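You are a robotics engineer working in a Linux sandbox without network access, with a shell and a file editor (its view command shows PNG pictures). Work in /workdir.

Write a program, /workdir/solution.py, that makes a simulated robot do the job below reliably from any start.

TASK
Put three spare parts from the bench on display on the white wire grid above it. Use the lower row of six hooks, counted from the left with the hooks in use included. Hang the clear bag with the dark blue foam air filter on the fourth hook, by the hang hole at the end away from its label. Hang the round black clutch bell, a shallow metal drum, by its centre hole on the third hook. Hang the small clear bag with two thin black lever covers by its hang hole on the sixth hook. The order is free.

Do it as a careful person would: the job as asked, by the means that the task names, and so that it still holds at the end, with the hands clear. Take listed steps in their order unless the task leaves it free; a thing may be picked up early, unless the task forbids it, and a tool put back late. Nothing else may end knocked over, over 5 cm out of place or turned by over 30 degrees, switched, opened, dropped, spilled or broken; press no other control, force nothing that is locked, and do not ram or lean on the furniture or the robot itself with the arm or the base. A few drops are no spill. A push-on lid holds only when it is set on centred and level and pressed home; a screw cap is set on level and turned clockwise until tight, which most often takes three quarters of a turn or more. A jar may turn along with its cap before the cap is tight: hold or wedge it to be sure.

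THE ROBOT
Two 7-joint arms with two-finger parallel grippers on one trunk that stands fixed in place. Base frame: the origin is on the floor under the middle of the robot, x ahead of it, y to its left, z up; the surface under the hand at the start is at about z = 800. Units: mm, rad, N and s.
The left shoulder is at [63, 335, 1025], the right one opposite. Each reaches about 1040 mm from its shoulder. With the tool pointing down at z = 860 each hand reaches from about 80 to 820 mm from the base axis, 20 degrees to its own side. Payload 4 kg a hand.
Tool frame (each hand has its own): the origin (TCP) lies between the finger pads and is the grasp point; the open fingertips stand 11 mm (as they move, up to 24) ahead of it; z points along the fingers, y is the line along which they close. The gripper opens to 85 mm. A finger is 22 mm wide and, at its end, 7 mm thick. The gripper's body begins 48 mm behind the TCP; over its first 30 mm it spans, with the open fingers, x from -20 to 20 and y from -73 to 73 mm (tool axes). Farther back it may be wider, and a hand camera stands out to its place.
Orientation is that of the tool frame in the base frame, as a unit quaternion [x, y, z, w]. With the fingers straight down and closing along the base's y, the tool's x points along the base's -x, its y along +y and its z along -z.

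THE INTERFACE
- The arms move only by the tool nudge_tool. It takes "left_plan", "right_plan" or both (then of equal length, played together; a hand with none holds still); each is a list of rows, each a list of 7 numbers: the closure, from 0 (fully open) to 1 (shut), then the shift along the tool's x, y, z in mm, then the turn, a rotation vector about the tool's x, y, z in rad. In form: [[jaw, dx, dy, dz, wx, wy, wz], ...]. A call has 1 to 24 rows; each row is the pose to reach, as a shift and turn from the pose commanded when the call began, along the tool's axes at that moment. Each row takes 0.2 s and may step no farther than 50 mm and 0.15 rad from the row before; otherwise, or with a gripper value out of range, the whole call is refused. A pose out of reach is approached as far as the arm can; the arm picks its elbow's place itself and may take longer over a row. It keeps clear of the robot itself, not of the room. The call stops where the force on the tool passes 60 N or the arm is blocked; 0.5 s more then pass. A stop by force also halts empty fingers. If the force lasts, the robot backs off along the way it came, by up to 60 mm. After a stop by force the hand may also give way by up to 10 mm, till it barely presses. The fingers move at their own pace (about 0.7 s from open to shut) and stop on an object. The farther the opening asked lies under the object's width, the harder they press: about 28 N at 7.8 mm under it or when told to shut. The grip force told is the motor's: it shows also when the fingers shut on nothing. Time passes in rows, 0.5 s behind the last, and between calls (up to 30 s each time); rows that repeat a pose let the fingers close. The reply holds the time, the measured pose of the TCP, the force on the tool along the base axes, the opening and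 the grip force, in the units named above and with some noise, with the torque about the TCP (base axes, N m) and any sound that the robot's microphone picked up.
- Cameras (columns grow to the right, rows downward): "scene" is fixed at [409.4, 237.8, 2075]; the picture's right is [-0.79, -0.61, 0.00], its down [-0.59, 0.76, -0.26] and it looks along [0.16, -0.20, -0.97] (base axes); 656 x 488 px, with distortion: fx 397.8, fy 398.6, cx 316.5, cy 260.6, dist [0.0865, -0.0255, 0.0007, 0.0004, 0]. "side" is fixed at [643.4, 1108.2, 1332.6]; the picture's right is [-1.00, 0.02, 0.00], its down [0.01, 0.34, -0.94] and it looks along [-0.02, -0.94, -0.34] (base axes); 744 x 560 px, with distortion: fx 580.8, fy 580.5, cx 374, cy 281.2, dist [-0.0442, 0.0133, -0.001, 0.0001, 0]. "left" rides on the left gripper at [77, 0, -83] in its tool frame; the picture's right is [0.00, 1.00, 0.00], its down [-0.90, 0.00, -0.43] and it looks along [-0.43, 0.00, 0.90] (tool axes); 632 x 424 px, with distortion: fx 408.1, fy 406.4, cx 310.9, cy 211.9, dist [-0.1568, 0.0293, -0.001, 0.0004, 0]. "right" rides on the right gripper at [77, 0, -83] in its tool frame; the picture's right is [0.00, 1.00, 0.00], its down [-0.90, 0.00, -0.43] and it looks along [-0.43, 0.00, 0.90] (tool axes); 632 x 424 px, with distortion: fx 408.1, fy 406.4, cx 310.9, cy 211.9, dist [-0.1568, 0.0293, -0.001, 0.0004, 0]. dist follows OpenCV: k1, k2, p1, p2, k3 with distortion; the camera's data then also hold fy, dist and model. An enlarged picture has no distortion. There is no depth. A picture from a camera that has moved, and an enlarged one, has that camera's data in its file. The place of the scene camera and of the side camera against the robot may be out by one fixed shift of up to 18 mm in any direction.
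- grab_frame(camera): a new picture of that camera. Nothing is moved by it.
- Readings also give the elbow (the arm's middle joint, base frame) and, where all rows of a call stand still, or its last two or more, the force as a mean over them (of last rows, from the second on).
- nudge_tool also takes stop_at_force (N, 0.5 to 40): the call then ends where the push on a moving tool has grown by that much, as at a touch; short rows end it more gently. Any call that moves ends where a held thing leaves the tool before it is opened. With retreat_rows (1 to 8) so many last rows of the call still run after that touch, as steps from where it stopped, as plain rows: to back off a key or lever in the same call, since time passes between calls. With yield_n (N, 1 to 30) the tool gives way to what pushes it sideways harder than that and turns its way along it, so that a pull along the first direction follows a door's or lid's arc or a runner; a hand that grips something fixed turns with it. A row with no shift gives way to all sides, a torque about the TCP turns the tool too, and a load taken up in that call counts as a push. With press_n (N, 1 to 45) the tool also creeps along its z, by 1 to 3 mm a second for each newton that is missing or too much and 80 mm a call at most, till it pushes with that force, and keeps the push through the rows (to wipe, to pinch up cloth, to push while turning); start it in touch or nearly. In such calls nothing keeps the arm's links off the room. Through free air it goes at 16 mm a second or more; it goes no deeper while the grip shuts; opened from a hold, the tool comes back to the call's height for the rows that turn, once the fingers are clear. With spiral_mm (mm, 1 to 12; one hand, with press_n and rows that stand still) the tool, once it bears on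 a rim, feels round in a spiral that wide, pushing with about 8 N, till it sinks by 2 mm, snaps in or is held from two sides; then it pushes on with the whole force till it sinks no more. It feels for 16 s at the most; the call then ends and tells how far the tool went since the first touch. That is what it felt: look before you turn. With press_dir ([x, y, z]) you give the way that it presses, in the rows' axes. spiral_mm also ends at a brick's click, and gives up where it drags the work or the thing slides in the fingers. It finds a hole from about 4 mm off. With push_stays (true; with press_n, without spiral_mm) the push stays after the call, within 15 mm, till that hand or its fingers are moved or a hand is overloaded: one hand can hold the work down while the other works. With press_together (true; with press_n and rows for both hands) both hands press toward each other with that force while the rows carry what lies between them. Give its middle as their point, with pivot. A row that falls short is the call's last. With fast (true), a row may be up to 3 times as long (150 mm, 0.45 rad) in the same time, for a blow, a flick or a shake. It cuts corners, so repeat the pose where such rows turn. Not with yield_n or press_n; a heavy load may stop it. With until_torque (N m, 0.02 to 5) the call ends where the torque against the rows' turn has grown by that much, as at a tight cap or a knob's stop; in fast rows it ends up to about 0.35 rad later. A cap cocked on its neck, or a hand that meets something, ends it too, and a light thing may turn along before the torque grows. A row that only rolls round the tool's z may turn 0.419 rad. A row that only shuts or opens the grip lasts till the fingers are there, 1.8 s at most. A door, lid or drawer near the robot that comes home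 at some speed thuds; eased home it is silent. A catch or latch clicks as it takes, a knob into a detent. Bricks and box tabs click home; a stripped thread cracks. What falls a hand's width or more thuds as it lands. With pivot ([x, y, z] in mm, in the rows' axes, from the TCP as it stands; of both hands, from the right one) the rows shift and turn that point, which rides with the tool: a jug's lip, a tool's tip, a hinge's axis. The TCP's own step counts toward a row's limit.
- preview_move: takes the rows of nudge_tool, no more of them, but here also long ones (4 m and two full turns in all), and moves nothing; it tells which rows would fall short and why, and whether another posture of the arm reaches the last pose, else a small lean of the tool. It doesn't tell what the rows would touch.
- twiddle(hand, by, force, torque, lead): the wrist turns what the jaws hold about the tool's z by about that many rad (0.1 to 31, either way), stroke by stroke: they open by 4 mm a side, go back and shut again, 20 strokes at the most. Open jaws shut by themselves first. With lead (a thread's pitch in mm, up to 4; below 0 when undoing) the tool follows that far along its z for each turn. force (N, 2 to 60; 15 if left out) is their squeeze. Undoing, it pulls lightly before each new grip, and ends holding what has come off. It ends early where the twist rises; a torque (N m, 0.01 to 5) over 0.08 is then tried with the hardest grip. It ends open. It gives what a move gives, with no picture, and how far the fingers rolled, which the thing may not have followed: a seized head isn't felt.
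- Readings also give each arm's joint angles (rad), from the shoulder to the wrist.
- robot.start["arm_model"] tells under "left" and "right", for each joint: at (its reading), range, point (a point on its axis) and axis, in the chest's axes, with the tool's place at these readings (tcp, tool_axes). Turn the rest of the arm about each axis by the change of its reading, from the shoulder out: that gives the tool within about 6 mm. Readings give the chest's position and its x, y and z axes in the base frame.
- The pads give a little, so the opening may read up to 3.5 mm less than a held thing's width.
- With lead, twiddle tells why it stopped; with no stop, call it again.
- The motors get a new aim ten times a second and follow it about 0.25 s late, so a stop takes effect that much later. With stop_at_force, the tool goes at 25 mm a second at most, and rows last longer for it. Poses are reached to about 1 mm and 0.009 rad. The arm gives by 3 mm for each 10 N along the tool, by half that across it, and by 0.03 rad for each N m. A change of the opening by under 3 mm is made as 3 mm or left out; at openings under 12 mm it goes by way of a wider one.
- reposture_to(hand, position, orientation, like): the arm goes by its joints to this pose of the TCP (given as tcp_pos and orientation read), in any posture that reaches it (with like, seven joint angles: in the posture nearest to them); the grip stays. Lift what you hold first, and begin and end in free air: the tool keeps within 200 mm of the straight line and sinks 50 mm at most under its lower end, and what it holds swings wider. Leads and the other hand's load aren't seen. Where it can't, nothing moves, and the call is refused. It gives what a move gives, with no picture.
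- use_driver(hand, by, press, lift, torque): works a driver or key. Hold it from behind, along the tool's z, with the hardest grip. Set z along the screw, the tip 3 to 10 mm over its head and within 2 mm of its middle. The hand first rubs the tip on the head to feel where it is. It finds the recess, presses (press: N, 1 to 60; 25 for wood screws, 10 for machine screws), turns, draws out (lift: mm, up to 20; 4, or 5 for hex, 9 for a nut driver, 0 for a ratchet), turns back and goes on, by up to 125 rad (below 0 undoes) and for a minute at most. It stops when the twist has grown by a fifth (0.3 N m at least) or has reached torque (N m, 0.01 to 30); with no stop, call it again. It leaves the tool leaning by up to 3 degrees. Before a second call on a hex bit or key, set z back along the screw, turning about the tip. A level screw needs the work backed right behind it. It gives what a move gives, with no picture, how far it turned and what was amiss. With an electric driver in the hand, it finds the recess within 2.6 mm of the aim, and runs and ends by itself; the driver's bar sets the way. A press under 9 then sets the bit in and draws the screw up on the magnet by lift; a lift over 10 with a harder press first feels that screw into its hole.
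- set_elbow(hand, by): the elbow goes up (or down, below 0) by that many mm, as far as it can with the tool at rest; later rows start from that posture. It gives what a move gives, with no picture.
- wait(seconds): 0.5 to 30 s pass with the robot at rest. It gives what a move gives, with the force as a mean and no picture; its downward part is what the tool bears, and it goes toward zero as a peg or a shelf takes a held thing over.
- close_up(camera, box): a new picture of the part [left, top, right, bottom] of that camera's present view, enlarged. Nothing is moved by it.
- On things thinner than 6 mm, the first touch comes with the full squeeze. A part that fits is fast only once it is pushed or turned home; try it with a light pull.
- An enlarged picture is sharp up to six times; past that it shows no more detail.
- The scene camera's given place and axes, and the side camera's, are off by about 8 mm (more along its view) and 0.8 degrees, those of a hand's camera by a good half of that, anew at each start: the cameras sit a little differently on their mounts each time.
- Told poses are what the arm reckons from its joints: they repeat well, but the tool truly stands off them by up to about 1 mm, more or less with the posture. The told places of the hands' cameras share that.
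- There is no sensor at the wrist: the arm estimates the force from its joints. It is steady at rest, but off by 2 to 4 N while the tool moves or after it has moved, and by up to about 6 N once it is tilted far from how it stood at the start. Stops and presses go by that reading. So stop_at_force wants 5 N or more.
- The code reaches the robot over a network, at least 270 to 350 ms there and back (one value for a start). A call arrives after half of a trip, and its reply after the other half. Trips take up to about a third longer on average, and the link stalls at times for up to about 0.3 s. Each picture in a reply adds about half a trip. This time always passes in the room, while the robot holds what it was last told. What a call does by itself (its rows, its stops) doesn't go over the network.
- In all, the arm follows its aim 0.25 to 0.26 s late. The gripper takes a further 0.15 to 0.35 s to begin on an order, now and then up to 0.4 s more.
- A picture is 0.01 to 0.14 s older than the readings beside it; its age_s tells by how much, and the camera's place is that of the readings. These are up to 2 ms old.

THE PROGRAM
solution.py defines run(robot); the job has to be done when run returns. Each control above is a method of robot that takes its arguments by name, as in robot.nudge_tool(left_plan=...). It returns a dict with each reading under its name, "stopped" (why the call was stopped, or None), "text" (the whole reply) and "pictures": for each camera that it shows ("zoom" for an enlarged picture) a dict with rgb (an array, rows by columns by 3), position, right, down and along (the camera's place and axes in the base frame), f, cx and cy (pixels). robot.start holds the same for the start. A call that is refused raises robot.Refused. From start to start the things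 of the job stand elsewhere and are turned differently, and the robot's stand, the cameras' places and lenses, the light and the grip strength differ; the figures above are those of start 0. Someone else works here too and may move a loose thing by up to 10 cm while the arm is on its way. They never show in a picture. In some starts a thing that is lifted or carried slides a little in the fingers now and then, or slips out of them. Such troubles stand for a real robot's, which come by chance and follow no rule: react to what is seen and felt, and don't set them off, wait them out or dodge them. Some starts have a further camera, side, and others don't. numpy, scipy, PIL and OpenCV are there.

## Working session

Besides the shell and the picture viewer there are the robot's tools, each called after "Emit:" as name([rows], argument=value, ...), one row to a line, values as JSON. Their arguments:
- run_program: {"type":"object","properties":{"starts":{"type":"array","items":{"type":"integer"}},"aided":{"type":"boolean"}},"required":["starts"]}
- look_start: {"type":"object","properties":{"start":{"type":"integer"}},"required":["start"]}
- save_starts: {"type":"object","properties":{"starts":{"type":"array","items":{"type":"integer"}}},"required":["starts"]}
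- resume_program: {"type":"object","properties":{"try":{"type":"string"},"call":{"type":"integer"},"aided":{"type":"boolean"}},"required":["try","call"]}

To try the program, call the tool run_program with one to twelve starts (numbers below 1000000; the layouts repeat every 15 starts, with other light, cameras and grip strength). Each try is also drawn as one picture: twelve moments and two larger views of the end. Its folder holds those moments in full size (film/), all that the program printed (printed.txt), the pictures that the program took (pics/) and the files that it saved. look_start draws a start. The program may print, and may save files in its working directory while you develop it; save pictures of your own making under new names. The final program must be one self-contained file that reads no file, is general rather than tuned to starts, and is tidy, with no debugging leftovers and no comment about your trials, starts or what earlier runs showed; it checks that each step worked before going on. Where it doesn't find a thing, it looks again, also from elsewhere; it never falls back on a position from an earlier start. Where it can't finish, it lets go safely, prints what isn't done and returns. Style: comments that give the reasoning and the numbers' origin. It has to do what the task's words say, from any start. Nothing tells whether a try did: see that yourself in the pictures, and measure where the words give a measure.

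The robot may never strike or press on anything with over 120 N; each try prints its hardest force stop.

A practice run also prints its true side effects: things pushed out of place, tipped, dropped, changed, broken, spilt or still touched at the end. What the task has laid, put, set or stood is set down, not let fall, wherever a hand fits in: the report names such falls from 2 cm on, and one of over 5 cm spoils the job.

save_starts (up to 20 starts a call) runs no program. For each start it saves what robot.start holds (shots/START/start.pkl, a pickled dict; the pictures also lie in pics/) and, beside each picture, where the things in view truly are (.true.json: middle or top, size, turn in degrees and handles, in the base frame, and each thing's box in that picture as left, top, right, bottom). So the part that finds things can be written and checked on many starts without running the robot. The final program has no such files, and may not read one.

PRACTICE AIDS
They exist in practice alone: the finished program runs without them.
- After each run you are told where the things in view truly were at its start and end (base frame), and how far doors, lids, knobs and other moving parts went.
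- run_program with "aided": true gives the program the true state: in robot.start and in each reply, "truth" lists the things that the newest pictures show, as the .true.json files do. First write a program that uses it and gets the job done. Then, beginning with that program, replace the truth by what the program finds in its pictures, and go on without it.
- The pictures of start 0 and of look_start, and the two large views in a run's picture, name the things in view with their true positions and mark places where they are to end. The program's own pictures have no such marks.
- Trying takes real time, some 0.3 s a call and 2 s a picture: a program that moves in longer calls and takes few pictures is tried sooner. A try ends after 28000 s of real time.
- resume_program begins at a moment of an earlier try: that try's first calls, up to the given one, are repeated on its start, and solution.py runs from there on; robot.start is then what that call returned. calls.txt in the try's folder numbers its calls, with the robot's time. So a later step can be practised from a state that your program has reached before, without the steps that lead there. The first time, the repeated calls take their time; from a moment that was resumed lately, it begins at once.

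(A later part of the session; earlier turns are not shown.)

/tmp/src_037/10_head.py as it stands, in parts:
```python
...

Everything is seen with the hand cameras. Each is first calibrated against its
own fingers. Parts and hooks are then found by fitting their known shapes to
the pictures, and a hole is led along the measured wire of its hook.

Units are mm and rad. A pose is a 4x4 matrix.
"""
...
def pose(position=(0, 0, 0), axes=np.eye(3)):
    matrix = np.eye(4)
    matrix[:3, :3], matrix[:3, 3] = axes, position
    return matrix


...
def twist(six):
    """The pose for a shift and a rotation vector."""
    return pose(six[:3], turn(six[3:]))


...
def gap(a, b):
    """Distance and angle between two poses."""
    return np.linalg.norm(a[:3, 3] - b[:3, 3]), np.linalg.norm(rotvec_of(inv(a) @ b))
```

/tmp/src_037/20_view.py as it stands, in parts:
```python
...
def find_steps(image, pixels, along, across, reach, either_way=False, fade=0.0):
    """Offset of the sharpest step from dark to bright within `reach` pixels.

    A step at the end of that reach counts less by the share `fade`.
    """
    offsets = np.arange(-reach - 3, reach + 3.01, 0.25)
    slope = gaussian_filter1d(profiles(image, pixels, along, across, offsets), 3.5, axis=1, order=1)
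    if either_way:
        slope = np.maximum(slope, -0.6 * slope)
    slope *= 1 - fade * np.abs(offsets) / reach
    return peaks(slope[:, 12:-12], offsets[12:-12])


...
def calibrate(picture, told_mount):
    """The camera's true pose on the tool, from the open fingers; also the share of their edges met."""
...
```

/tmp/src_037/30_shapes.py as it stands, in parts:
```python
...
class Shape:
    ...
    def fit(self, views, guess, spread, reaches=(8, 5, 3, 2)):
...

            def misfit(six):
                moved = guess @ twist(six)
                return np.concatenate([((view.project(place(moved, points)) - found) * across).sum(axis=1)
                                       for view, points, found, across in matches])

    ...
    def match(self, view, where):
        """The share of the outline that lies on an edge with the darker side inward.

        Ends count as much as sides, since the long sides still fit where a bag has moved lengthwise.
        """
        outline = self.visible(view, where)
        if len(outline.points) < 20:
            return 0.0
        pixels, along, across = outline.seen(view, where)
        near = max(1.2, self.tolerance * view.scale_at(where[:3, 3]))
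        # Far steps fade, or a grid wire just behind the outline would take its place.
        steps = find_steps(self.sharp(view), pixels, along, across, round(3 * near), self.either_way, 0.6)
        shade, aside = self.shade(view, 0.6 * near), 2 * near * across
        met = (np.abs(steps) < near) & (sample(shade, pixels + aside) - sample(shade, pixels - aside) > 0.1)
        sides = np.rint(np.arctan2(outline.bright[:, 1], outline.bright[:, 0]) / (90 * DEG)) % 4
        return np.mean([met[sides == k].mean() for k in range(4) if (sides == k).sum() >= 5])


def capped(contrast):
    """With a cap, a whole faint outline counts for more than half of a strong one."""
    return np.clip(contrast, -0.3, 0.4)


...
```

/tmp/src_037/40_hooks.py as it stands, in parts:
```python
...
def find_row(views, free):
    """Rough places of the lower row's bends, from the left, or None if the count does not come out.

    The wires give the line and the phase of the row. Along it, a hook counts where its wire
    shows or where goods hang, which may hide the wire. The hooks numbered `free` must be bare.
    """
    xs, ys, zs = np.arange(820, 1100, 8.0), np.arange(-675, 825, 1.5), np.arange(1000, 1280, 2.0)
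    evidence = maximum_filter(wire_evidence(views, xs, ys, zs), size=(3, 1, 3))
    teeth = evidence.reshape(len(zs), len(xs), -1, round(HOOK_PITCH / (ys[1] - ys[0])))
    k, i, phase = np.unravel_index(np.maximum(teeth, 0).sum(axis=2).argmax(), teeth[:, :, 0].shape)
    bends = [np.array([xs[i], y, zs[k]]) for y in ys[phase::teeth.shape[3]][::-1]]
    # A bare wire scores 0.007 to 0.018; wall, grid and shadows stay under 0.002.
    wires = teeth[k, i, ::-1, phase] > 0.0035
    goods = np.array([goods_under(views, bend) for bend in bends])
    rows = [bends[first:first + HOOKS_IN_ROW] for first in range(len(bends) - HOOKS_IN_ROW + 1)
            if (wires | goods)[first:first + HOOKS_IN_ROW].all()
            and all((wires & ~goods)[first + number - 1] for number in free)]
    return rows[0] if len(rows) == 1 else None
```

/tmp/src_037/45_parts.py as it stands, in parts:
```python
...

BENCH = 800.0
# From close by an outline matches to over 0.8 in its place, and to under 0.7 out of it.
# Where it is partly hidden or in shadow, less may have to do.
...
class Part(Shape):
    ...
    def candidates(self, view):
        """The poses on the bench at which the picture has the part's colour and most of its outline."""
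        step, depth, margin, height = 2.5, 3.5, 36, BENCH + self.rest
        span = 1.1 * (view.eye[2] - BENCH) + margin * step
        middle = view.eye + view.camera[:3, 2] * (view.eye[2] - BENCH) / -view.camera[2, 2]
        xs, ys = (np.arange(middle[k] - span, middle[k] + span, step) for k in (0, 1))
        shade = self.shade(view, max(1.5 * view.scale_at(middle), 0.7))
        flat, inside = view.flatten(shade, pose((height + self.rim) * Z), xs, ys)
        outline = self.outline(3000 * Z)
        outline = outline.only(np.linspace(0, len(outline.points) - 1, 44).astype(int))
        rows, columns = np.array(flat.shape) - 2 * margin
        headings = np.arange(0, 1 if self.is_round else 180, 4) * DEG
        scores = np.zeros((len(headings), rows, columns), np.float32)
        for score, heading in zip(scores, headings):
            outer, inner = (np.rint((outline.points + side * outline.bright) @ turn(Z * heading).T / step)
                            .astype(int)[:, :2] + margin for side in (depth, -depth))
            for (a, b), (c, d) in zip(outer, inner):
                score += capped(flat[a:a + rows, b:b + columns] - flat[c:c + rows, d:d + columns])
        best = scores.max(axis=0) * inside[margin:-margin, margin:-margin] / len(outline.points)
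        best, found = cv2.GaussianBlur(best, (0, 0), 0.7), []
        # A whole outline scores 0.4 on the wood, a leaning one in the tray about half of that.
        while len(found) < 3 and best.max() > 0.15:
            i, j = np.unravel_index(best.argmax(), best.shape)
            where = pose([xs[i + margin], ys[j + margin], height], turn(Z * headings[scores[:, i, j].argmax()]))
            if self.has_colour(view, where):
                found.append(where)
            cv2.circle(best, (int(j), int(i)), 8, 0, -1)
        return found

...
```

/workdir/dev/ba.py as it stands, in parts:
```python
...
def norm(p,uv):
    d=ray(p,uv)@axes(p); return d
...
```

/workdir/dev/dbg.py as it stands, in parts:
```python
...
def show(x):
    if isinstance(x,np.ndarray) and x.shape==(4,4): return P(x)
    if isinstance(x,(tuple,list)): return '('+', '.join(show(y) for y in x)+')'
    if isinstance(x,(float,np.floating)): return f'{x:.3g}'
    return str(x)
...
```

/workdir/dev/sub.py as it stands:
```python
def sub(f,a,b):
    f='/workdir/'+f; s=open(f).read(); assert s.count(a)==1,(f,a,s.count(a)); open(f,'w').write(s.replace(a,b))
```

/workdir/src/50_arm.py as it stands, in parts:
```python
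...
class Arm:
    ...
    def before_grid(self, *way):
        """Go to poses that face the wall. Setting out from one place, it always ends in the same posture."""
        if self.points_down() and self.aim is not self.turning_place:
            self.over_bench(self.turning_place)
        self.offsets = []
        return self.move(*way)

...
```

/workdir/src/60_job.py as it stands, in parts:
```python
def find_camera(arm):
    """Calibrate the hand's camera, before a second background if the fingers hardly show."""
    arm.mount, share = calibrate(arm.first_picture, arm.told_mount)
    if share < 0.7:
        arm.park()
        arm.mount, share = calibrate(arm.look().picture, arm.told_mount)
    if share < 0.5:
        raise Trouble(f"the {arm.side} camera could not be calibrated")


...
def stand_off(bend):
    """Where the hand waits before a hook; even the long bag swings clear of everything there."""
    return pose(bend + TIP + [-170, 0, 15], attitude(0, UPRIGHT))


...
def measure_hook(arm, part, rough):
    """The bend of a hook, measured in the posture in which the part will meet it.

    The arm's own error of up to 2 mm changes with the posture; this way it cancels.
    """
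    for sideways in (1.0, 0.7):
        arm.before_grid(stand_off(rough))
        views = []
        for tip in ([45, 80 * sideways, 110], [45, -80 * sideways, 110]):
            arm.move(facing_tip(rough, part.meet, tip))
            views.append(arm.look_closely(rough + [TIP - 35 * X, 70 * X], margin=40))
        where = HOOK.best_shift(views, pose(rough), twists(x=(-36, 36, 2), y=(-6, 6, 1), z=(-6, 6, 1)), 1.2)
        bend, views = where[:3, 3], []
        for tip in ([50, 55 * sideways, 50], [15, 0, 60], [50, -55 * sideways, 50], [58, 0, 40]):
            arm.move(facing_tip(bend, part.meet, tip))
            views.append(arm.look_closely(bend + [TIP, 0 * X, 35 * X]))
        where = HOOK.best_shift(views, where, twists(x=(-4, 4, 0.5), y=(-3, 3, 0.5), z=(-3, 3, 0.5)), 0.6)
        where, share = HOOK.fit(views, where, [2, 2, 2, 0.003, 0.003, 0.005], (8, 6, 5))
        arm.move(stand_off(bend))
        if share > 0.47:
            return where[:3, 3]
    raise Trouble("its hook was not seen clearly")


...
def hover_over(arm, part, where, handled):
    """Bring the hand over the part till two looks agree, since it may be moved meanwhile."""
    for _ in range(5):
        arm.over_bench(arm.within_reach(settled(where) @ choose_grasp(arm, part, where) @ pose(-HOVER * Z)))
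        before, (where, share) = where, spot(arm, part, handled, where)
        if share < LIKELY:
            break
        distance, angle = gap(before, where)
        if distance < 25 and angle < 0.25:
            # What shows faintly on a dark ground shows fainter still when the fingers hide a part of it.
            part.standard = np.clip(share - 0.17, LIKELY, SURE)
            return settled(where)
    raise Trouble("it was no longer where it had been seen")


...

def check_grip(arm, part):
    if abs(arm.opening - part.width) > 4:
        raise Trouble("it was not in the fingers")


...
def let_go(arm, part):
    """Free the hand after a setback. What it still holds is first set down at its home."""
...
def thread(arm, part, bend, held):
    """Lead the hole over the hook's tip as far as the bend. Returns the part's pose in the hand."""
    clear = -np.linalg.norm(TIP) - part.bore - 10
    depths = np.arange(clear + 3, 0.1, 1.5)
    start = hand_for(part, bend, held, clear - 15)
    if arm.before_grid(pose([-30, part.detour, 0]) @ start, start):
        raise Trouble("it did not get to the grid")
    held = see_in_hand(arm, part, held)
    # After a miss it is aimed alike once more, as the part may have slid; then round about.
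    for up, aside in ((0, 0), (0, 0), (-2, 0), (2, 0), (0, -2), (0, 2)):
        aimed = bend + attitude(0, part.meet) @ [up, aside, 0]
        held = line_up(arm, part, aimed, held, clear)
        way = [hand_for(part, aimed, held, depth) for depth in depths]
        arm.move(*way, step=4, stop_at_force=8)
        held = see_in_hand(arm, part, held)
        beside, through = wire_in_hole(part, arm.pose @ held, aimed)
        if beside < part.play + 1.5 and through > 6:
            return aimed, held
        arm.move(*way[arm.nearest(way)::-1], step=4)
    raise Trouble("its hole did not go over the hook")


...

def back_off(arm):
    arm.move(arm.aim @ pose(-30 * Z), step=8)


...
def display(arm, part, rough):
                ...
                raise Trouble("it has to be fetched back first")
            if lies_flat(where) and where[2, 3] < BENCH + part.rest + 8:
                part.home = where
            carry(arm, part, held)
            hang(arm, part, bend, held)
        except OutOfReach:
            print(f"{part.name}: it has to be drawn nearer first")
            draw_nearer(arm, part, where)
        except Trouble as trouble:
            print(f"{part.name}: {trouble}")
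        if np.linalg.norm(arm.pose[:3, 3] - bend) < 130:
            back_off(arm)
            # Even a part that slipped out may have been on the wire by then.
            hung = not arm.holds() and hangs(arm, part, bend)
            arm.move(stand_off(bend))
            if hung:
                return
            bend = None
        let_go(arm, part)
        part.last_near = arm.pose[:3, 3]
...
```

```bash
cd /workdir; python3 - <<'E'
exec(open('dev/sub.py').read())
# ---- head
sub('src/10_head.py','''Everything is seen with the hand cameras. Each is first calibrated against its
own fingers. Parts and hooks are then found by fitting their known shapes to
the pictures, and a hole is led along the measured wire of its hook.
''','''Everything is seen with the hand cameras. Each is first calibrated against its
own fingers. Parts and hooks are then found by fitting their known shapes to
the pictures, and a hole is led along the measured wire of its hook. A part
that is moved or slips away is looked for again and picked up anew.
''')
# ---- view
sub('src/20_view.py','''    offsets = np.arange(-reach - 3, reach + 3.01, 0.25)
''','''    # The 3 pixels (12 samples) added at either end only feed the smoothing, which is a pixel wide.
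    offsets = np.arange(-reach - 3, reach + 3.01, 0.25)
''')
sub('src/20_view.py','''        def misfit(six):
            view.camera = told_mount @ twist(six)
''','''        def misfit(six):
            # An edge is good to a quarter of a pixel, the told mount to some 8 mm and 0.01 rad.
            view.camera = told_mount @ twist(six)
''')
# ---- shapes
sub('src/30_shapes.py','''        met = (np.abs(steps) < near) & (sample''','''        # A step of a tenth in brightness stands clear of the cameras' grain.
        met = (np.abs(steps) < near) & (sample''')
sub('src/30_shapes.py','''    """With a cap, a whole faint outline counts for more than half of a strong one."""''',
'''    """With a cap, a whole faint outline outweighs half of a strong one."""''')
# ---- hooks
sub('src/40_hooks.py','''    xs, ys, zs = np.arange(820, 1100, 8.0)''','''    # All that a level hand can reach over the bench. The width is a whole number of pitches.
    xs, ys, zs = np.arange(820, 1100, 8.0)''')
# ---- parts
sub('src/45_parts.py','''BENCH = 800.0
''','''# The bench top is the surface under the hands, at the height given for it.
BENCH = 800.0
''')
sub('src/45_parts.py','''        step, depth, margin, height = 2.5, 3.5, 36, BENCH + self.rest
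''','''        # The picture is laid onto the bench in 2.5 mm cells; 36 of them hold half of the largest part.
        step, depth, margin, height = 2.5, 3.5, 36, BENCH + self.rest
''')
# ---- job
sub('src/60_job.py','''def find_camera(arm):
    """Calibrate the hand's camera, before a second background if the fingers hardly show."""
    arm.mount, share = calibrate(arm.first_picture, arm.told_mount)
''','''
def find_camera(arm):
    """Calibrate the hand's camera, before a second background if the fingers hardly show."""
    arm.mount, share = calibrate(arm.first_picture, arm.told_mount)
    # Half of the fingers' edges is the least that still fixes all six unknowns.
''')
sub('src/60_job.py','''        arm.before_grid(stand_off(rough))
        views = []
''','''        # Two views from either side give the depth roughly; four closer ones then fix it.
        arm.before_grid(stand_off(rough))
        views = []
''')
sub('src/60_job.py','''        if share > 0.47:
            return where[:3, 3]''','''        # Cream on white is faint, so about half of the outline has to do.
        if share > 0.47:
            return where[:3, 3]''')
sub('src/60_job.py','''        distance, angle = gap(before, where)
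        if distance < 25''','''        # Looks from different places differ by less than this, even at a part that leans.
        distance, angle = gap(before, where)
        if distance < 25''')
sub('src/60_job.py','''def check_grip(arm, part):
''','''def check_grip(arm, part):
    """The pads give, so the opening may read up to 3.5 mm off the width."""
''')
sub('src/60_job.py','''        if beside < part.play + 1.5 and through > 6:''','''        # The fit is good to 1.5 mm. Half of the stub is more than a missed part can be pushed back.
        if beside < part.play + 1.5 and through > 6:''')
sub('src/60_job.py','''def back_off(arm):
''','''def back_off(arm):
    """Straight back, till the fingers are clear of the deepest part, the 24 mm drum."""
''')
sub('src/60_job.py','''        except Trouble as trouble:
            print(f"{part.name}: {trouble}")
        if np.linalg.norm(arm.pose[:3, 3] - bend) < 130:
''','''        except (Trouble, arm.robot.Refused) as trouble:
            print(f"{part.name}: {trouble}")
        # This near its hook, the hand has begun to thread the part or has hung it.
        if np.linalg.norm(arm.pose[:3, 3] - bend) < 130:
''')
sub('src/60_job.py','''    except Trouble as trouble:
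        print(f"{part.name}: {trouble}")
        return False
''','''    except (Trouble, arm.robot.Refused) as trouble:
        print(f"{part.name}: {trouble}")
        let_go(arm, part)
        return False
''')
sub('src/60_job.py','''    except Trouble as trouble:
        print(trouble)
''','''    except (Trouble, robot.Refused) as trouble:
        print(trouble)
''')
E
cat src/*.py > /tmp/final.py; awk 'length>118{print FILENAME": "FNR": "length}' /tmp/final.py; python3 -m pyflakes /tmp/final.py 2>&1 | head; python3 - <<'E'
import ast,re
s=open('/tmp/final.py').read(); t=ast.parse(s)
names=[n.name for n in ast.walk(t) if isinstance(n,(ast.FunctionDef,ast.ClassDef))]
for n in t.body:
    if isinstance(n,ast.Assign):
        names+=[x.id for tg in n.targets for x in ast.walk(tg) if isinstance(x,ast.Name)]
for c in t.body:
    if isinstance(c,ast.ClassDef):
        for n in c.body:
            if isinstance(n,ast.Assign): names+=[x.id for tg in n.targets for x in ast.walk(tg) if isinstance(x,ast.Name)]
print([n for n in set(names) if len(re.findall(r'\b'+n+r'\b',s))<2])
E
grep -n -i -E "\b(run|runs|trial|try|tries|start|starts|debug|earlier)\b" /tmp/final.py | grep -v "^.*try:" | head -20; grep -h "= calibrate" runs/03[89]*/log.txt | sed 's/.*, \([0-9.]*\)).*/\1/' | sort -n | tr '\n' ' '
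```

```text
python3.13: No module named pyflakes
['run']
141:    def line(cls, start, end, bright, count):
142:        return cls(np.linspace(start, end, count), [unit(np.subtract(end, start))] * count,
740:        self.note(robot.start)
743:        self.first_picture = robot.start["pictures"][side]
798:            start = poses[-1]
799:            distance, angle = gap(start, target)
801:            spin = rotvec_of(inv(start) @ target)
802:            poses += [pose(start[:3, 3] + (target[:3, 3] - start[:3, 3]) * share,
803:                           start[:3, :3] @ turn(spin * share)) for share in np.arange(1, count + 1) / count]
1182:    start = hand_for(part, bend, held, clear - 15)
1183:    if arm.before_grid(pose([-30, part.detour, 0]) @ start, start):
1292:def run(robot):
0.867 0.867 0.886 0.892 0.898 0.904 0.91 0.91 0.922 0.922 0.928 0.928 0.934 0.934 0.94 0.94 0.94 0.946 0.946 0.946 0.952 0.958 0.958 0.958 0.958 0.958 0.958 0.958 0.964 0.964 0.964 0.964 0.97 0.97 0.97 0.97 0.976 0.976 0.976 0.976 0.982 0.982 0.982 0.988 0.994 1 1 1 
```

```bash
cd /workdir; python3 - <<'E'
exec(open('dev/sub.py').read())
sub('src/60_job.py','''    # Half of the fingers' edges is the least that still fixes all six unknowns.
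''','''    # A clear picture has nine in ten of the edges met; with under half, the fit is not to be trusted.
''')
sub('src/60_job.py','''        # The fit is good to 1.5 mm. Half of the stub is more than a missed part can be pushed back.
''','''        # The fit is good to about 1.5 mm. Of the 13 mm stub, about half must have come through.
''')
sub('src/60_job.py','''        # Looks from different places differ by less than this, even at a part that leans.
''','''        # Within this much the hand stands over it well enough to have seen it whole.
''')
E
sh dev/mk.sh; rm -rf /tmp/src_040; cp -r src /tmp/src_040
```

```text
(no output)
```

Emit:
run_program(starts=[1323,2324,3325,4326,5327,6328,7329,8330,9331,10332,11333,12334])

```text
start 1323: the program ran to its end; ended at 370 s after 178 calls; force stops 0; side effects: none; picture: runs/040_start1323/film.png
truly, at the start (base frame, mm): air filter pack middle [624.0, 269.0, 808.0], turned 93.0 degrees; fourth lower bench hook top [980.0, 25.0, 1130.0], turned -90.0 degrees; clutch bell middle [305.0, 363.0, 812.0], turned 163.0 degrees; third lower bench hook top [980.0, 175.0, 1130.0], turned -90.0 degrees; lever cover pack middle [383.0, 54.0, 808.0], turned -81.0 degrees; sixth lower bench hook top [980.0, -275.0, 1130.0], turned -90.0 degrees
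truly, at the end (base frame, mm): air filter pack middle [965.0, 25.0, 1027.0], turned -90.0 degrees; fourth lower bench hook top [980.0, 25.0, 1130.0], turned -90.0 degrees; clutch bell middle [961.0, 174.0, 1123.0], turned 90.0 degrees; third lower bench hook top [980.0, 175.0, 1130.0], turned -90.0 degrees; lever cover pack middle [964.0, -275.0, 1065.0], turned -90.0 degrees; sixth lower bench hook top [980.0, -275.0, 1130.0], turned -90.0 degrees; bearing pack middle [578.0, 559.0, 806.0], turned -93.0 degrees; front brake pad pack middle [586.0, 406.0, 805.0], turned -87.0 degrees; indicator bulb middle [650.0, -526.0, 832.0], turned 180.0 degrees; indicator bulb middle [650.0, -561.0, 832.0], turned 180.0 degrees; blackened bulb middle [650.0, -596.0, 832.0], turned 180.0 degrees; bulb rack middle [650.0, -580.0, 812.0], turned 180.0 degrees; stock slip pad middle [554.0, 730.0, 804.0], turned -87.0 degrees
truly, parts that move: sundries drawer slides from 0 (shut) to 330 (open) mm: 0 at the start, 0 to 0 on the way, 0 at the end; plugs drawer slides from 0 (shut) to 330 (open) mm: 0 at the start, 0 to 0 on the way, 0 at the end; brakes drawer slides from 0 (shut) to 330 (open) mm: 0 at the start, 0 to 0 on the way, 0 at the end; degreaser spray bottle trigger turns from 0 (shut) to 20 (open) degrees: -0 at the start, -0 to -0 on the way, -0 at the end; tester power switch turns from -12 (shut) to 12 (open) degrees: -12 at the start, -12 to -12 on the way, -12 at the end; test button slides from 0 (shut) to 4 (open) mm: -0 at the start, -0 to -0 on the way, -0 at the end
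the bag with the air filter: seen hanging on hook 4
the clutch bell: seen hanging on hook 3
the bag of lever covers: seen hanging on hook 6

start 2324: the program ran to its end; ended at 431 s after 211 calls; force stops 0; side effects: none; picture: runs/040_start2324/film.png
truly, at the start (base frame, mm): air filter pack middle [523.0, 310.0, 808.0], turned -90.0 degrees; fourth lower bench hook top [980.0, 75.0, 1130.0], turned -90.0 degrees; clutch bell middle [308.0, 345.0, 812.0], turned -110.0 degrees; third lower bench hook top [980.0, 225.0, 1130.0], turned -90.0 degrees; lever cover pack middle [434.0, -38.0, 808.0], turned 109.0 degrees; sixth lower bench hook top [980.0, -225.0, 1130.0], turned -90.0 degrees
truly, at the end (base frame, mm): air filter pack middle [965.0, 75.0, 1027.0], turned -90.0 degrees; fourth lower bench hook top [980.0, 75.0, 1130.0], turned -90.0 degrees; clutch bell middle [961.0, 225.0, 1123.0], turned -90.0 degrees; third lower bench hook top [980.0, 225.0, 1130.0], turned -90.0 degrees; lever cover pack middle [964.0, -225.0, 1065.0], turned -90.0 degrees; sixth lower bench hook top [980.0, -225.0, 1130.0], turned -90.0 degrees; front brake pad pack middle [534.0, 456.0, 805.0], turned -87.0 degrees; bearing pack middle [526.0, 609.0, 806.0], turned -93.0 degrees; indicator bulb middle [650.0, -476.0, 832.0], turned 180.0 degrees; indicator bulb middle [650.0, -511.0, 832.0], turned 180.0 degrees; blackened bulb middle [650.0, -546.0, 832.0], turned 180.0 degrees; bulb rack middle [650.0, -530.0, 812.0], turned 180.0 degrees
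truly, parts that move: plugs drawer slides from 0 (shut) to 330 (open) mm: 0 at the start, 0 to 0 on the way, 0 at the end; sundries drawer slides from 0 (shut) to 330 (open) mm: 0 at the start, 0 to 0 on the way, 0 at the end; degreaser spray bottle trigger turns from 0 (shut) to 20 (open) degrees: -0 at the start, -0 to -0 on the way, -0 at the end; tester power switch turns from -12 (shut) to 12 (open) degrees: -12 at the start, -12 to -12 on the way, -12 at the end; test button slides from 0 (shut) to 4 (open) mm: -0 at the start, -0 to -0 on the way, -0 at the end
the bag with the air filter: seen hanging on hook 4
the clutch bell: it no longer lay under the hand
the clutch bell: it was not in the fingers
the clutch bell: seen hanging on hook 3
the bag of lever covers: seen hanging on hook 6

start 3325: the program ran to its end; ended at 359 s after 178 calls; force stops 0; side effects: none; picture: runs/040_start3325/film.png
truly, at the start (base frame, mm): air filter pack middle [521.0, 260.0, 808.0], turned -90.0 degrees; fourth lower bench hook top [980.0, 25.0, 1130.0], turned -90.0 degrees; clutch bell middle [329.0, 297.0, 812.0], turned -92.0 degrees; third lower bench hook top [980.0, 175.0, 1130.0], turned -90.0 degrees; lever cover pack middle [297.0, -284.0, 808.0], turned -13.0 degrees; sixth lower bench hook top [980.0, -275.0, 1130.0], turned -90.0 degrees
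truly, at the end (base frame, mm): air filter pack middle [965.0, 25.0, 1027.0], turned -90.0 degrees; fourth lower bench hook top [980.0, 25.0, 1130.0], turned -90.0 degrees; clutch bell middle [961.0, 174.0, 1123.0], turned -89.0 degrees; third lower bench hook top [980.0, 175.0, 1130.0], turned -90.0 degrees; lever cover pack middle [965.0, -275.0, 1065.0], turned -90.0 degrees; sixth lower bench hook top [980.0, -275.0, 1130.0], turned -90.0 degrees; bearing pack middle [524.0, 559.0, 806.0], turned -93.0 degrees; front brake pad pack middle [532.0, 406.0, 805.0], turned -87.0 degrees; indicator bulb middle [650.0, -526.0, 832.0], turned 180.0 degrees; indicator bulb middle [650.0, -561.0, 832.0], turned 180.0 degrees; blackened bulb middle [650.0, -596.0, 832.0], turned 180.0 degrees; bulb rack middle [650.0, -580.0, 812.0], turned 180.0 degrees; sundries drawer middle [443.0, -382.0, 679.0], slid to 0.0 (shut 0.0, open 330.0)
truly, parts that move: sundries drawer slides from 0 (shut) to 330 (open) mm: 0 at the start, 0 to 0 on the way, 0 at the end; plugs drawer slides from 0 (shut) to 330 (open) mm: 0 at the start, 0 to 0 on the way, 0 at the end; brakes drawer slides from 0 (shut) to 330 (open) mm: 0 at the start, 0 to 0 on the way, 0 at the end; degreaser spray bottle trigger turns from 0 (shut) to 20 (open) degrees: -0 at the start, -0 to -0 on the way, -0 at the end; tester power switch turns from -12 (shut) to 12 (open) degrees: -12 at the start, -12 to -12 on the way, -12 at the end; test button slides from 0 (shut) to 4 (open) mm: -0 at the start, -0 to -0 on the way, -0 at the end
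the bag with the air filter: seen hanging on hook 4
the clutch bell: seen hanging on hook 3
the bag of lever covers: seen hanging on hook 6

start 4326: the program ran to its end; ended at 372 s after 176 calls; force stops 0; side effects: none; picture: runs/040_start4326/film.png
truly, at the start (base frame, mm): air filter pack middle [623.0, 260.0, 808.0], turned -90.0 degrees; fourth lower bench hook top [1030.0, 25.0, 1130.0], turned -90.0 degrees; clutch bell middle [486.0, 42.0, 812.0], turned -166.0 degrees; third lower bench hook top [1030.0, 175.0, 1130.0], turned -90.0 degrees; lever cover pack middle [421.0, -134.0, 808.0], turned 86.0 degrees; sixth lower bench hook top [1030.0, -275.0, 1130.0], turned -90.0 degrees
truly, at the end (base frame, mm): air filter pack middle [1015.0, 25.0, 1027.0], turned -90.0 degrees; fourth lower bench hook top [1030.0, 25.0, 1130.0], turned -90.0 degrees; clutch bell middle [1012.0, 174.0, 1123.0], turned -90.0 degrees; third lower bench hook top [1030.0, 175.0, 1130.0], turned -90.0 degrees; lever cover pack middle [1015.0, -275.0, 1065.0], turned -90.0 degrees; sixth lower bench hook top [1030.0, -275.0, 1130.0], turned -90.0 degrees; bearing pack middle [626.0, 559.0, 806.0], turned -93.0 degrees; front brake pad pack middle [634.0, 406.0, 805.0], turned -87.0 degrees; indicator bulb middle [700.0, -527.0, 832.0], turned 180.0 degrees; indicator bulb middle [700.0, -562.0, 832.0], turned 180.0 degrees; blackened bulb middle [700.0, -597.0, 832.0], turned 180.0 degrees; bulb rack middle [700.0, -580.0, 812.0], turned 180.0 degrees; sundries drawer middle [493.0, -382.0, 679.0], slid to 0.0 (shut 0.0, open 330.0); stock slip pad middle [602.0, 730.0, 804.0], turned -87.0 degrees; brakes drawer middle [493.0, 581.0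, 679.0], slid to 0.0 (shut 0.0, open 330.0)
truly, parts that move: sundries drawer slides from 0 (shut) to 330 (open) mm: 0 at the start, 0 to 0 on the way, 0 at the end; plugs drawer slides from 0 (shut) to 330 (open) mm: 0 at the start, 0 to 0 on the way, 0 at the end; brakes drawer slides from 0 (shut) to 330 (open) mm: 0 at the start, 0 to 0 on the way, 0 at the end; degreaser spray bottle trigger turns from 0 (shut) to 20 (open) degrees: -0 at the start, -0 to -0 on the way, -0 at the end; tester power switch turns from -12 (shut) to 12 (open) degrees: -12 at the start, -12 to -12 on the way, -12 at the end; test button slides from 0 (shut) to 4 (open) mm: -0 at the start, -0 to -0 on the way, -0 at the end
the bag with the air filter: seen hanging on hook 4
the clutch bell: seen hanging on hook 3
the bag of lever covers: seen hanging on hook 6

start 5327: the program ran to its end; ended at 364 s after 180 calls; force stops 0; side effects: none; picture: runs/040_start5327/film.png
truly, at the start (base frame, mm): air filter pack middle [625.0, 360.0, 808.0], turned -90.0 degrees; fourth lower bench hook top [1030.0, 125.0, 1130.0], turned -90.0 degrees; clutch bell middle [401.0, 407.0, 812.0], turned -115.0 degrees; third lower bench hook top [1030.0, 275.0, 1130.0], turned -90.0 degrees; lever cover pack middle [371.0, 181.0, 808.0], turned -10.0 degrees; sixth lower bench hook top [1030.0, -175.0, 1130.0], turned -90.0 degrees
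truly, at the end (base frame, mm): air filter pack middle [1015.0, 125.0, 1027.0], turned -90.0 degrees; fourth lower bench hook top [1030.0, 125.0, 1130.0], turned -90.0 degrees; clutch bell middle [1012.0, 275.0, 1123.0], turned -89.0 degrees; third lower bench hook top [1030.0, 275.0, 1130.0], turned -90.0 degrees; lever cover pack middle [1014.0, -175.0, 1065.0], turned -90.0 degrees; sixth lower bench hook top [1030.0, -175.0, 1130.0], turned -90.0 degrees; front brake pad pack middle [636.0, 506.0, 805.0], turned -87.0 degrees; blackened bulb middle [700.0, -497.0, 832.0], turned 180.0 degrees; indicator bulb middle [700.0, -462.0, 832.0], turned 180.0 degrees; indicator bulb middle [700.0, -427.0, 832.0], turned 180.0 degrees; bearing pack middle [628.0, 659.0, 806.0], turned -93.0 degrees; bulb rack middle [700.0, -480.0, 812.0], turned 180.0 degrees
truly, parts that move: plugs drawer slides from 0 (shut) to 330 (open) mm: 0 at the start, 0 to 0 on the way, 0 at the end; sundries drawer slides from 0 (shut) to 330 (open) mm: 0 at the start, 0 to 0 on the way, 0 at the end; tester power switch turns from -12 (shut) to 12 (open) degrees: -12 at the start, -12 to -12 on the way, -12 at the end; degreaser spray bottle trigger turns from 0 (shut) to 20 (open) degrees: -0 at the start, -0 to -0 on the way, -0 at the end; test button slides from 0 (shut) to 4 (open) mm: -0 at the start, -0 to -0 on the way, -0 at the end
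the bag with the air filter: seen hanging on hook 4
the clutch bell: seen hanging on hook 3
the bag of lever covers: seen hanging on hook 6

start 6328: the program ran to its end; ended at 427 s after 217 calls; force stops 0; side effects: none; picture: runs/040_start6328/film.png
truly, at the start (base frame, mm): air filter pack middle [583.0, 310.0, 808.0], turned -90.0 degrees; fourth lower bench hook top [980.0, 75.0, 1130.0], turned -90.0 degrees; clutch bell middle [312.0, 451.0, 812.0], turned 71.0 degrees; third lower bench hook top [980.0, 225.0, 1130.0], turned -90.0 degrees; lever cover pack middle [356.0, -67.0, 808.0], turned -15.0 degrees; sixth lower bench hook top [980.0, -225.0, 1130.0], turned -90.0 degrees
truly, at the end (base frame, mm): air filter pack middle [965.0, 75.0, 1027.0], turned -90.0 degrees; fourth lower bench hook top [980.0, 75.0, 1130.0], turned -90.0 degrees; clutch bell middle [961.0, 224.0, 1123.0], turned 90.0 degrees; third lower bench hook top [980.0, 225.0, 1130.0], turned -90.0 degrees; lever cover pack middle [965.0, -225.0, 1065.0], turned -90.0 degrees; sixth lower bench hook top [980.0, -225.0, 1130.0], turned -90.0 degrees; front brake pad pack middle [594.0, 456.0, 805.0], turned -87.0 degrees; bearing pack middle [586.0, 609.0, 806.0], turned -93.0 degrees; indicator bulb middle [650.0, -476.0, 832.0], turned 180.0 degrees; indicator bulb middle [650.0, -511.0, 832.0], turned 180.0 degrees; blackened bulb middle [650.0, -546.0, 832.0], turned 180.0 degrees; bulb rack middle [650.0, -530.0, 812.0], turned 180.0 degrees
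truly, parts that move: plugs drawer slides from 0 (shut) to 330 (open) mm: 0 at the start, 0 to 0 on the way, 0 at the end; sundries drawer slides from 0 (shut) to 330 (open) mm: 0 at the start, 0 to 0 on the way, 0 at the end; degreaser spray bottle trigger turns from 0 (shut) to 20 (open) degrees: -0 at the start, -0 to -0 on the way, -0 at the end; tester power switch turns from -12 (shut) to 12 (open) degrees: -12 at the start, -12 to -12 on the way, -12 at the end; test button slides from 0 (shut) to 4 (open) mm: -0 at the start, -0 to -0 on the way, -0 at the end; brakes drawer slides from 0 (shut) to 330 (open) mm: 0 at the start, 0 to 0 on the way, 0 at the end
the bag with the air filter: it was not in the fingers
the bag with the air filter: seen hanging on hook 4
the clutch bell: it no longer lay under the hand
the clutch bell: seen hanging on hook 3
the bag of lever covers: seen hanging on hook 6

start 7329: the program ran to its end; ended at 496 s after 233 calls; force stops 0; side effects: none; picture: runs/040_start7329/film.png
truly, at the start (base frame, mm): air filter pack middle [526.0, 260.0, 808.0], turned -90.0 degrees; fourth lower bench hook top [980.0, 25.0, 1130.0], turned -90.0 degrees; clutch bell middle [380.0, 32.0, 812.0], turned 164.0 degrees; third lower bench hook top [980.0, 175.0, 1130.0], turned -90.0 degrees; lever cover pack middle [316.0, -174.0, 808.0], turned 169.0 degrees; sixth lower bench hook top [980.0, -275.0, 1130.0], turned -90.0 degrees
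truly, at the end (base frame, mm): air filter pack middle [965.0, 25.0, 1027.0], turned -90.0 degrees; fourth lower bench hook top [980.0, 25.0, 1130.0], turned -90.0 degrees; clutch bell middle [962.0, 175.0, 1123.0], turned -89.0 degrees; third lower bench hook top [980.0, 175.0, 1130.0], turned -90.0 degrees; lever cover pack middle [963.0, -275.0, 1065.0], turned -90.0 degrees; sixth lower bench hook top [980.0, -275.0, 1130.0], turned -90.0 degrees; bearing pack middle [529.0, 559.0, 806.0], turned -93.0 degrees; front brake pad pack middle [537.0, 406.0, 805.0], turned -87.0 degrees; indicator bulb middle [650.0, -526.0, 832.0], turned 180.0 degrees; indicator bulb middle [650.0, -561.0, 832.0], turned 180.0 degrees; blackened bulb middle [650.0, -596.0, 832.0], turned 180.0 degrees; stock slip pad middle [505.0, 730.0, 804.0], turned -87.0 degrees; bulb rack middle [650.0, -580.0, 812.0], turned 180.0 degrees
truly, parts that move: sundries drawer slides from 0 (shut) to 330 (open) mm: 0 at the start, 0 to 0 on the way, 0 at the end; plugs drawer slides from 0 (shut) to 330 (open) mm: 0 at the start, 0 to 0 on the way, 0 at the end; brakes drawer slides from 0 (shut) to 330 (open) mm: 0 at the start, 0 to 0 on the way, 0 at the end; degreaser spray bottle trigger turns from 0 (shut) to 20 (open) degrees: -0 at the start, -0 to -0 on the way, -0 at the end; tester power switch turns from -12 (shut) to 12 (open) degrees: -12 at the start, -12 to -12 on the way, -12 at the end; test button slides from 0 (shut) to 4 (open) mm: -0 at the start, -0 to -0 on the way, -0 at the end
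the bag with the air filter: it was not in the fingers
the bag with the air filter: seen hanging on hook 4
the clutch bell: it no longer lay under the hand
the clutch bell: seen hanging on hook 3
the bag of lever covers: it slid toward the fingertips
the bag of lever covers: seen hanging on hook 6

start 8330: the program ran to its end; ended at 387 s after 189 calls; force stops 0; side effects: none; picture: runs/040_start8330/film.png
truly, at the start (base frame, mm): air filter pack middle [621.0, 330.0, 808.0], turned -90.0 degrees; fourth lower bench hook top [980.0, 75.0, 1130.0], turned -90.0 degrees; clutch bell middle [429.0, 431.0, 812.0], turned 124.0 degrees; third lower bench hook top [980.0, 225.0, 1130.0], turned -90.0 degrees; lever cover pack middle [400.0, -109.0, 808.0], turned -14.0 degrees; sixth lower bench hook top [980.0, -225.0, 1130.0], turned -90.0 degrees
truly, at the end (base frame, mm): air filter pack middle [964.0, 75.0, 1027.0], turned -90.0 degrees; fourth lower bench hook top [980.0, 75.0, 1130.0], turned -90.0 degrees; clutch bell middle [962.0, 224.0, 1123.0], turned 89.0 degrees; third lower bench hook top [980.0, 225.0, 1130.0], turned -90.0 degrees; lever cover pack middle [965.0, -225.0, 1065.0], turned -90.0 degrees; sixth lower bench hook top [980.0, -225.0, 1130.0], turned -90.0 degrees; indicator bulb middle [650.0, -476.0, 832.0], turned 180.0 degrees; indicator bulb middle [650.0, -511.0, 832.0], turned 180.0 degrees; blackened bulb middle [650.0, -546.0, 832.0], turned 180.0 degrees; front brake pad pack middle [632.0, 476.0, 805.0], turned -87.0 degrees; bulb rack middle [650.0, -530.0, 812.0], turned 180.0 degrees; bearing pack middle [624.0, 629.0, 806.0], turned -93.0 degrees
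truly, parts that move: plugs drawer slides from 0 (shut) to 330 (open) mm: 0 at the start, 0 to 0 on the way, 0 at the end; sundries drawer slides from 0 (shut) to 330 (open) mm: 0 at the start, 0 to 0 on the way, 0 at the end; tester power switch turns from -12 (shut) to 12 (open) degrees: -12 at the start, -12 to -12 on the way, -12 at the end; degreaser spray bottle trigger turns from 0 (shut) to 20 (open) degrees: -0 at the start, -0 to -0 on the way, -0 at the end; test button slides from 0 (shut) to 4 (open) mm: -0 at the start, -0 to -0 on the way, -0 at the end
the bag with the air filter: seen hanging on hook 4
the clutch bell: it no longer lay under the hand
the clutch bell: seen hanging on hook 3
the bag of lever covers: seen hanging on hook 6

start 9331: the program ran to its end; ended at 414 s after 199 calls; force stops 0; side effects: none; picture: runs/040_start9331/film.png
truly, at the start (base frame, mm): air filter pack middle [498.0, 310.0, 808.0], turned -90.0 degrees; fourth lower bench hook top [980.0, 75.0, 1130.0], turned -90.0 degrees; clutch bell middle [315.0, 276.0, 812.0], turned -17.0 degrees; third lower bench hook top [980.0, 225.0, 1130.0], turned -90.0 degrees; lever cover pack middle [426.0, 17.0, 808.0], turned -96.0 degrees; sixth lower bench hook top [980.0, -225.0, 1130.0], turned -90.0 degrees
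truly, at the end (base frame, mm): air filter pack middle [964.0, 75.0, 1027.0], turned -90.0 degrees; fourth lower bench hook top [980.0, 75.0, 1130.0], turned -90.0 degrees; clutch bell middle [960.0, 225.0, 1123.0], turned -90.0 degrees; third lower bench hook top [980.0, 225.0, 1130.0], turned -90.0 degrees; lever cover pack middle [965.0, -225.0, 1065.0], turned -90.0 degrees; sixth lower bench hook top [980.0, -225.0, 1130.0], turned -90.0 degrees; front brake pad pack middle [509.0, 456.0, 805.0], turned -87.0 degrees; bearing pack middle [501.0, 609.0, 806.0], turned -93.0 degrees; indicator bulb middle [650.0, -476.0, 832.0], turned 180.0 degrees; indicator bulb middle [650.0, -511.0, 832.0], turned 180.0 degrees; blackened bulb middle [650.0, -546.0, 832.0], turned 180.0 degrees; bulb rack middle [650.0, -530.0, 812.0], turned 180.0 degrees; stock slip pad middle [477.0, 780.0, 804.0], turned -87.0 degrees
truly, parts that move: plugs drawer slides from 0 (shut) to 330 (open) mm: 0 at the start, 0 to 0 on the way, 0 at the end; sundries drawer slides from 0 (shut) to 330 (open) mm: 0 at the start, 0 to 0 on the way, 0 at the end; degreaser spray bottle trigger turns from 0 (shut) to 20 (open) degrees: -0 at the start, -0 to -0 on the way, -0 at the end; tester power switch turns from -12 (shut) to 12 (open) degrees: -12 at the start, -12 to -12 on the way, -12 at the end; test button slides from 0 (shut) to 4 (open) mm: -0 at the start, -0 to -0 on the way, -0 at the end
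the bag with the air filter: it slid toward the fingertips
the bag with the air filter: seen hanging on hook 4
the clutch bell: seen hanging on hook 3
the bag of lever covers: seen hanging on hook 6

start 10332: the program ran to its end; ended at 364 s after 188 calls; force stops 0; side effects: none; picture: runs/040_start10332/film.png
truly, at the start (base frame, mm): air filter pack middle [531.0, 360.0, 808.0], turned -90.0 degrees; fourth lower bench hook top [980.0, 125.0, 1130.0], turned -90.0 degrees; clutch bell middle [379.0, 152.0, 812.0], turned -83.0 degrees; third lower bench hook top [980.0, 275.0, 1130.0], turned -90.0 degrees; lever cover pack middle [436.0, -46.0, 808.0], turned -15.0 degrees; sixth lower bench hook top [980.0, -175.0, 1130.0], turned -90.0 degrees
truly, at the end (base frame, mm): air filter pack middle [964.0, 125.0, 1027.0], turned -90.0 degrees; fourth lower bench hook top [980.0, 125.0, 1130.0], turned -90.0 degrees; clutch bell middle [961.0, 274.0, 1123.0], turned -90.0 degrees; third lower bench hook top [980.0, 275.0, 1130.0], turned -90.0 degrees; lever cover pack middle [965.0, -175.0, 1065.0], turned -90.0 degrees; sixth lower bench hook top [980.0, -175.0, 1130.0], turned -90.0 degrees; front brake pad pack middle [542.0, 506.0, 805.0], turned -87.0 degrees; bearing pack middle [534.0, 659.0, 806.0], turned -93.0 degrees; blackened bulb middle [650.0, -496.0, 832.0], turned 180.0 degrees; indicator bulb middle [650.0, -461.0, 832.0], turned 180.0 degrees; indicator bulb middle [650.0, -426.0, 832.0], turned 180.0 degrees; bulb rack middle [650.0, -480.0, 812.0], turned 180.0 degrees; 743 drive belt pack middle [572.0, 211.0, 811.0], turned -83.0 degrees
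truly, parts that move: plugs drawer slides from 0 (shut) to 330 (open) mm: 0 at the start, 0 to 0 on the way, 0 at the end; sundries drawer slides from 0 (shut) to 330 (open) mm: 0 at the start, 0 to 0 on the way, 0 at the end; tester power switch turns from -12 (shut) to 12 (open) degrees: -12 at the start, -12 to -12 on the way, -12 at the end; degreaser spray bottle trigger turns from 0 (shut) to 20 (open) degrees: -0 at the start, -0 to -0 on the way, -0 at the end; test button slides from 0 (shut) to 4 (open) mm: -0 at the start, -0 to -0 on the way, -0 at the end
the bag with the air filter: it no longer lay under the hand
the bag with the air filter: seen hanging on hook 4
the clutch bell: seen hanging on hook 3
the bag of lever covers: seen hanging on hook 6

start 11333: the program ran to its end; ended at 395 s after 182 calls; force stops 0; side effects: none; picture: runs/040_start11333/film.png
truly, at the start (base frame, mm): air filter pack middle [520.0, 360.0, 808.0], turned -90.0 degrees; fourth lower bench hook top [980.0, 125.0, 1130.0], turned -90.0 degrees; clutch bell middle [312.0, 379.0, 812.0], turned 71.0 degrees; third lower bench hook top [980.0, 275.0, 1130.0], turned -90.0 degrees; lever cover pack middle [430.0, 44.0, 808.0], turned 169.0 degrees; sixth lower bench hook top [980.0, -175.0, 1130.0], turned -90.0 degrees
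truly, at the end (base frame, mm): air filter pack middle [965.0, 125.0, 1027.0], turned -90.0 degrees; fourth lower bench hook top [980.0, 125.0, 1130.0], turned -90.0 degrees; clutch bell middle [961.0, 274.0, 1123.0], turned 89.0 degrees; third lower bench hook top [980.0, 275.0, 1130.0], turned -90.0 degrees; lever cover pack middle [964.0, -175.0, 1065.0], turned -90.0 degrees; sixth lower bench hook top [980.0, -175.0, 1130.0], turned -90.0 degrees; front brake pad pack middle [531.0, 506.0, 805.0], turned -87.0 degrees; bearing pack middle [523.0, 659.0, 806.0], turned -93.0 degrees; blackened bulb middle [650.0, -496.0, 832.0], turned 180.0 degrees; indicator bulb middle [650.0, -461.0, 832.0], turned 180.0 degrees; indicator bulb middle [650.0, -426.0, 832.0], turned 180.0 degrees; bulb rack middle [650.0, -480.0, 812.0], turned 180.0 degrees; 743 drive belt pack middle [561.0, 211.0, 811.0], turned -83.0 degrees
truly, parts that move: plugs drawer slides from 0 (shut) to 330 (open) mm: 0 at the start, 0 to 0 on the way, 0 at the end; sundries drawer slides from 0 (shut) to 330 (open) mm: 0 at the start, 0 to 0 on the way, 0 at the end; tester power switch turns from -12 (shut) to 12 (open) degrees: -12 at the start, -12 to -12 on the way, -12 at the end; degreaser spray bottle trigger turns from 0 (shut) to 20 (open) degrees: -0 at the start, -0 to -0 on the way, -0 at the end; test button slides from 0 (shut) to 4 (open) mm: -0 at the start, -0 to -0 on the way, -0 at the end
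the bag with the air filter: seen hanging on hook 4
the clutch bell: seen hanging on hook 3
the bag of lever covers: seen hanging on hook 6

start 12334: the program ran to its end; ended at 368 s after 178 calls; force stops 0; side effects: none; picture: runs/040_start12334/film.png
truly, at the start (base frame, mm): air filter pack middle [517.0, 310.0, 808.0], turned -90.0 degrees; fourth lower bench hook top [980.0, 75.0, 1130.0], turned -90.0 degrees; clutch bell middle [293.0, 363.0, 812.0], turned 15.0 degrees; third lower bench hook top [980.0, 225.0, 1130.0], turned -90.0 degrees; lever cover pack middle [383.0, -109.0, 808.0], turned -11.0 degrees; sixth lower bench hook top [980.0, -225.0, 1130.0], turned -90.0 degrees
truly, at the end (base frame, mm): air filter pack middle [965.0, 75.0, 1027.0], turned -90.0 degrees; fourth lower bench hook top [980.0, 75.0, 1130.0], turned -90.0 degrees; clutch bell middle [962.0, 225.0, 1123.0], turned 90.0 degrees; third lower bench hook top [980.0, 225.0, 1130.0], turned -90.0 degrees; lever cover pack middle [965.0, -225.0, 1065.0], turned -90.0 degrees; sixth lower bench hook top [980.0, -225.0, 1130.0], turned -90.0 degrees; front brake pad pack middle [528.0, 456.0, 805.0], turned -87.0 degrees; bearing pack middle [520.0, 609.0, 806.0], turned -93.0 degrees; indicator bulb middle [650.0, -476.0, 832.0], turned 180.0 degrees; indicator bulb middle [650.0, -511.0, 832.0], turned 180.0 degrees; blackened bulb middle [650.0, -546.0, 832.0], turned 180.0 degrees; bulb rack middle [650.0, -530.0, 812.0], turned 180.0 degrees; stock slip pad middle [496.0, 780.0, 804.0], turned -87.0 degrees
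truly, parts that move: plugs drawer slides from 0 (shut) to 330 (open) mm: 0 at the start, 0 to 0 on the way, 0 at the end; sundries drawer slides from 0 (shut) to 330 (open) mm: 0 at the start, 0 to 0 on the way, 0 at the end; degreaser spray bottle trigger turns from 0 (shut) to 20 (open) degrees: -0 at the start, -0 to -0 on the way, -0 at the end; tester power switch turns from -12 (shut) to 12 (open) degrees: -12 at the start, -12 to -12 on the way, -12 at the end; test button slides from 0 (shut) to 4 (open) mm: -0 at the start, -0 to -0 on the way, -0 at the end
the bag with the air filter: seen hanging on hook 4
the clutch bell: seen hanging on hook 3
the bag of lever covers: seen hanging on hook 6
```

```bash
cd /workdir; python3 dev/stats.py '040_*' | cut -c1-260; grep -c "= find_row None" runs/03[89]*/log.txt runs/040*/log.txt | grep -v ":0"; grep -l REFUSED runs/03[89]*/log.txt runs/040*/log.txt; grep -h "= hover_over\|= search" -B1 runs/03[89]*/log.txt runs/040*/log.txt | grep "= spot" | sed 's/.*, \([0-9.]*\)) .*/\1/' | sort -n | head -12 | tr '\n' ' '
```

```text
start1323 F h0.9 s0.98 q0.44 F6 [-28.2 14. ] 0.4/12  | B h0.97 s0.95 q0.48 F5 [ 4. 16.7] 1.4/21  | C h0.87 s0.81 q0.41 F5 [ 0.2 23.7] 0.4/11 
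start2324 F h0.95 s0.89 q0.42 F3 [-28.  13.9] 0.6/12  | B h0.96 s0.96 q0.46 F6 [ 3.4 16.5] 1.2/20 moved DROP[409. 283. 920.] | C h0.91 s0.95 q0.5 F8 [ 0.2 23.8] 0.4/12 
start3325 F h0.96 s0.88 q0.45 F4 [-28.  13.6] 0.2/12  | B h0.94 s0.98 q0.49 F4 [ 3.8 15.9] 1.8/20  | C h0.94 s0.89 q0.46 F3 [-0.1 23.6] 0.6/12 
start4326 F h0.94 s0.89 q0.47 F4 [-27.7 13.9] 0.2/12  | B h0.97 s0.88 q0.49 F5 [ 3.7 16.7] 1.3/21  | C h0.93 s0.9 q0.4 F6 [ 0.5 23.4] 0.2/12 
start5327 F h0.96 s0.94 q0.37 F3 [-27.1 13.9] 0.9/12  | B h0.97 s0.98 q0.39 F5 [ 3.9 16.8] 1.5/21  | C h0.91 s0.94 q0.63 F5 [ 0.7 23.8] 0.4/12 
start6328 F h0.95 s0.91 q0.4 F5 [-28.1 14.1] 0.7/12 DROP[611. 310. 897.] | B h0.97 s0.94 q0.45 F6 [ 3.1 16.9][ 2.4 23.2] 1.1/21 moved | C h0.92 s0.9 q0.47 F4 [-0.1 23.5][-5.2 25. ] 0.6/12 
start7329 F h0.95 s0.91 q0.45 F5 [-28.4 14.2][-33.5 19. ] 0.4/12 DROP[554. 259. 897.] | B h0.97 s0.88 q0.5 F7 [ 4.3 16.6] 1.9/20 moved | C h0.9 s0.95 q0.42 F3 [-0.4 23.7][-0.5 26.3][-0.8 23.8][-6.3 24.9] 0.3/12 DROP[ 433. -150. 950.]
start8330 F h0.96 s0.9 q0.41 F6 [-28.  13.9] 0.8/12  | B h0.97 s0.89 q0.46 F5 [ 3.8 16.3] 1.9/21 moved | C h0.94 s0.92 q0.51 F7 [-0.3 23.7] 0.3/12 
start9331 F h0.92 s0.92 q0.4 F6 [-27.8 21.3][-28.3 13.9][-28.3 17.3] 0.2/12 DROP[526. 310. 836.] | B h0.95 s0.94 q0.46 F7 [ 4.6 16.6][ 3.5 17.1] 1.2/21  | C h0.87 s0.92 q0.49 F5 [-0.3 23.6] 0.8/12 
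start10332 F h0.96 s0.91 q0.32 F3 [-28.2 13.8] 0.5/12 moved | B h0.97 s0.89 q0.38 F5 [ 3.7 15.8] 1.4/22  | C h0.87 s0.93 q0.67 F4 [-0.7 23.6] 0.8/12 
start11333 F h0.9 s0.9 q0.33 F5 [-28.8 13.9] 0.8/12  | B h0.87 s0.93 q0.38 F5 [ 4.2 16.1] 1.7/21  | C h0.93 s0.9 q0.66 F5 [ 0.5 23.5] 0.5/11 
start12334 F h0.96 s0.93 q0.41 F5 [-28.1 13.8] 0.5/11  | B h0.86 s0.96 q0.46 F4 [ 4.3 16.3] 1.2/21  | C h0.94 s0.94 q0.5 F4 [ 0.3 23.6] 0.8/12 
0.753 0.761 0.788 0.81 0.819 0.831 0.832 0.84 0.842 0.856 0.858 0.868 
```

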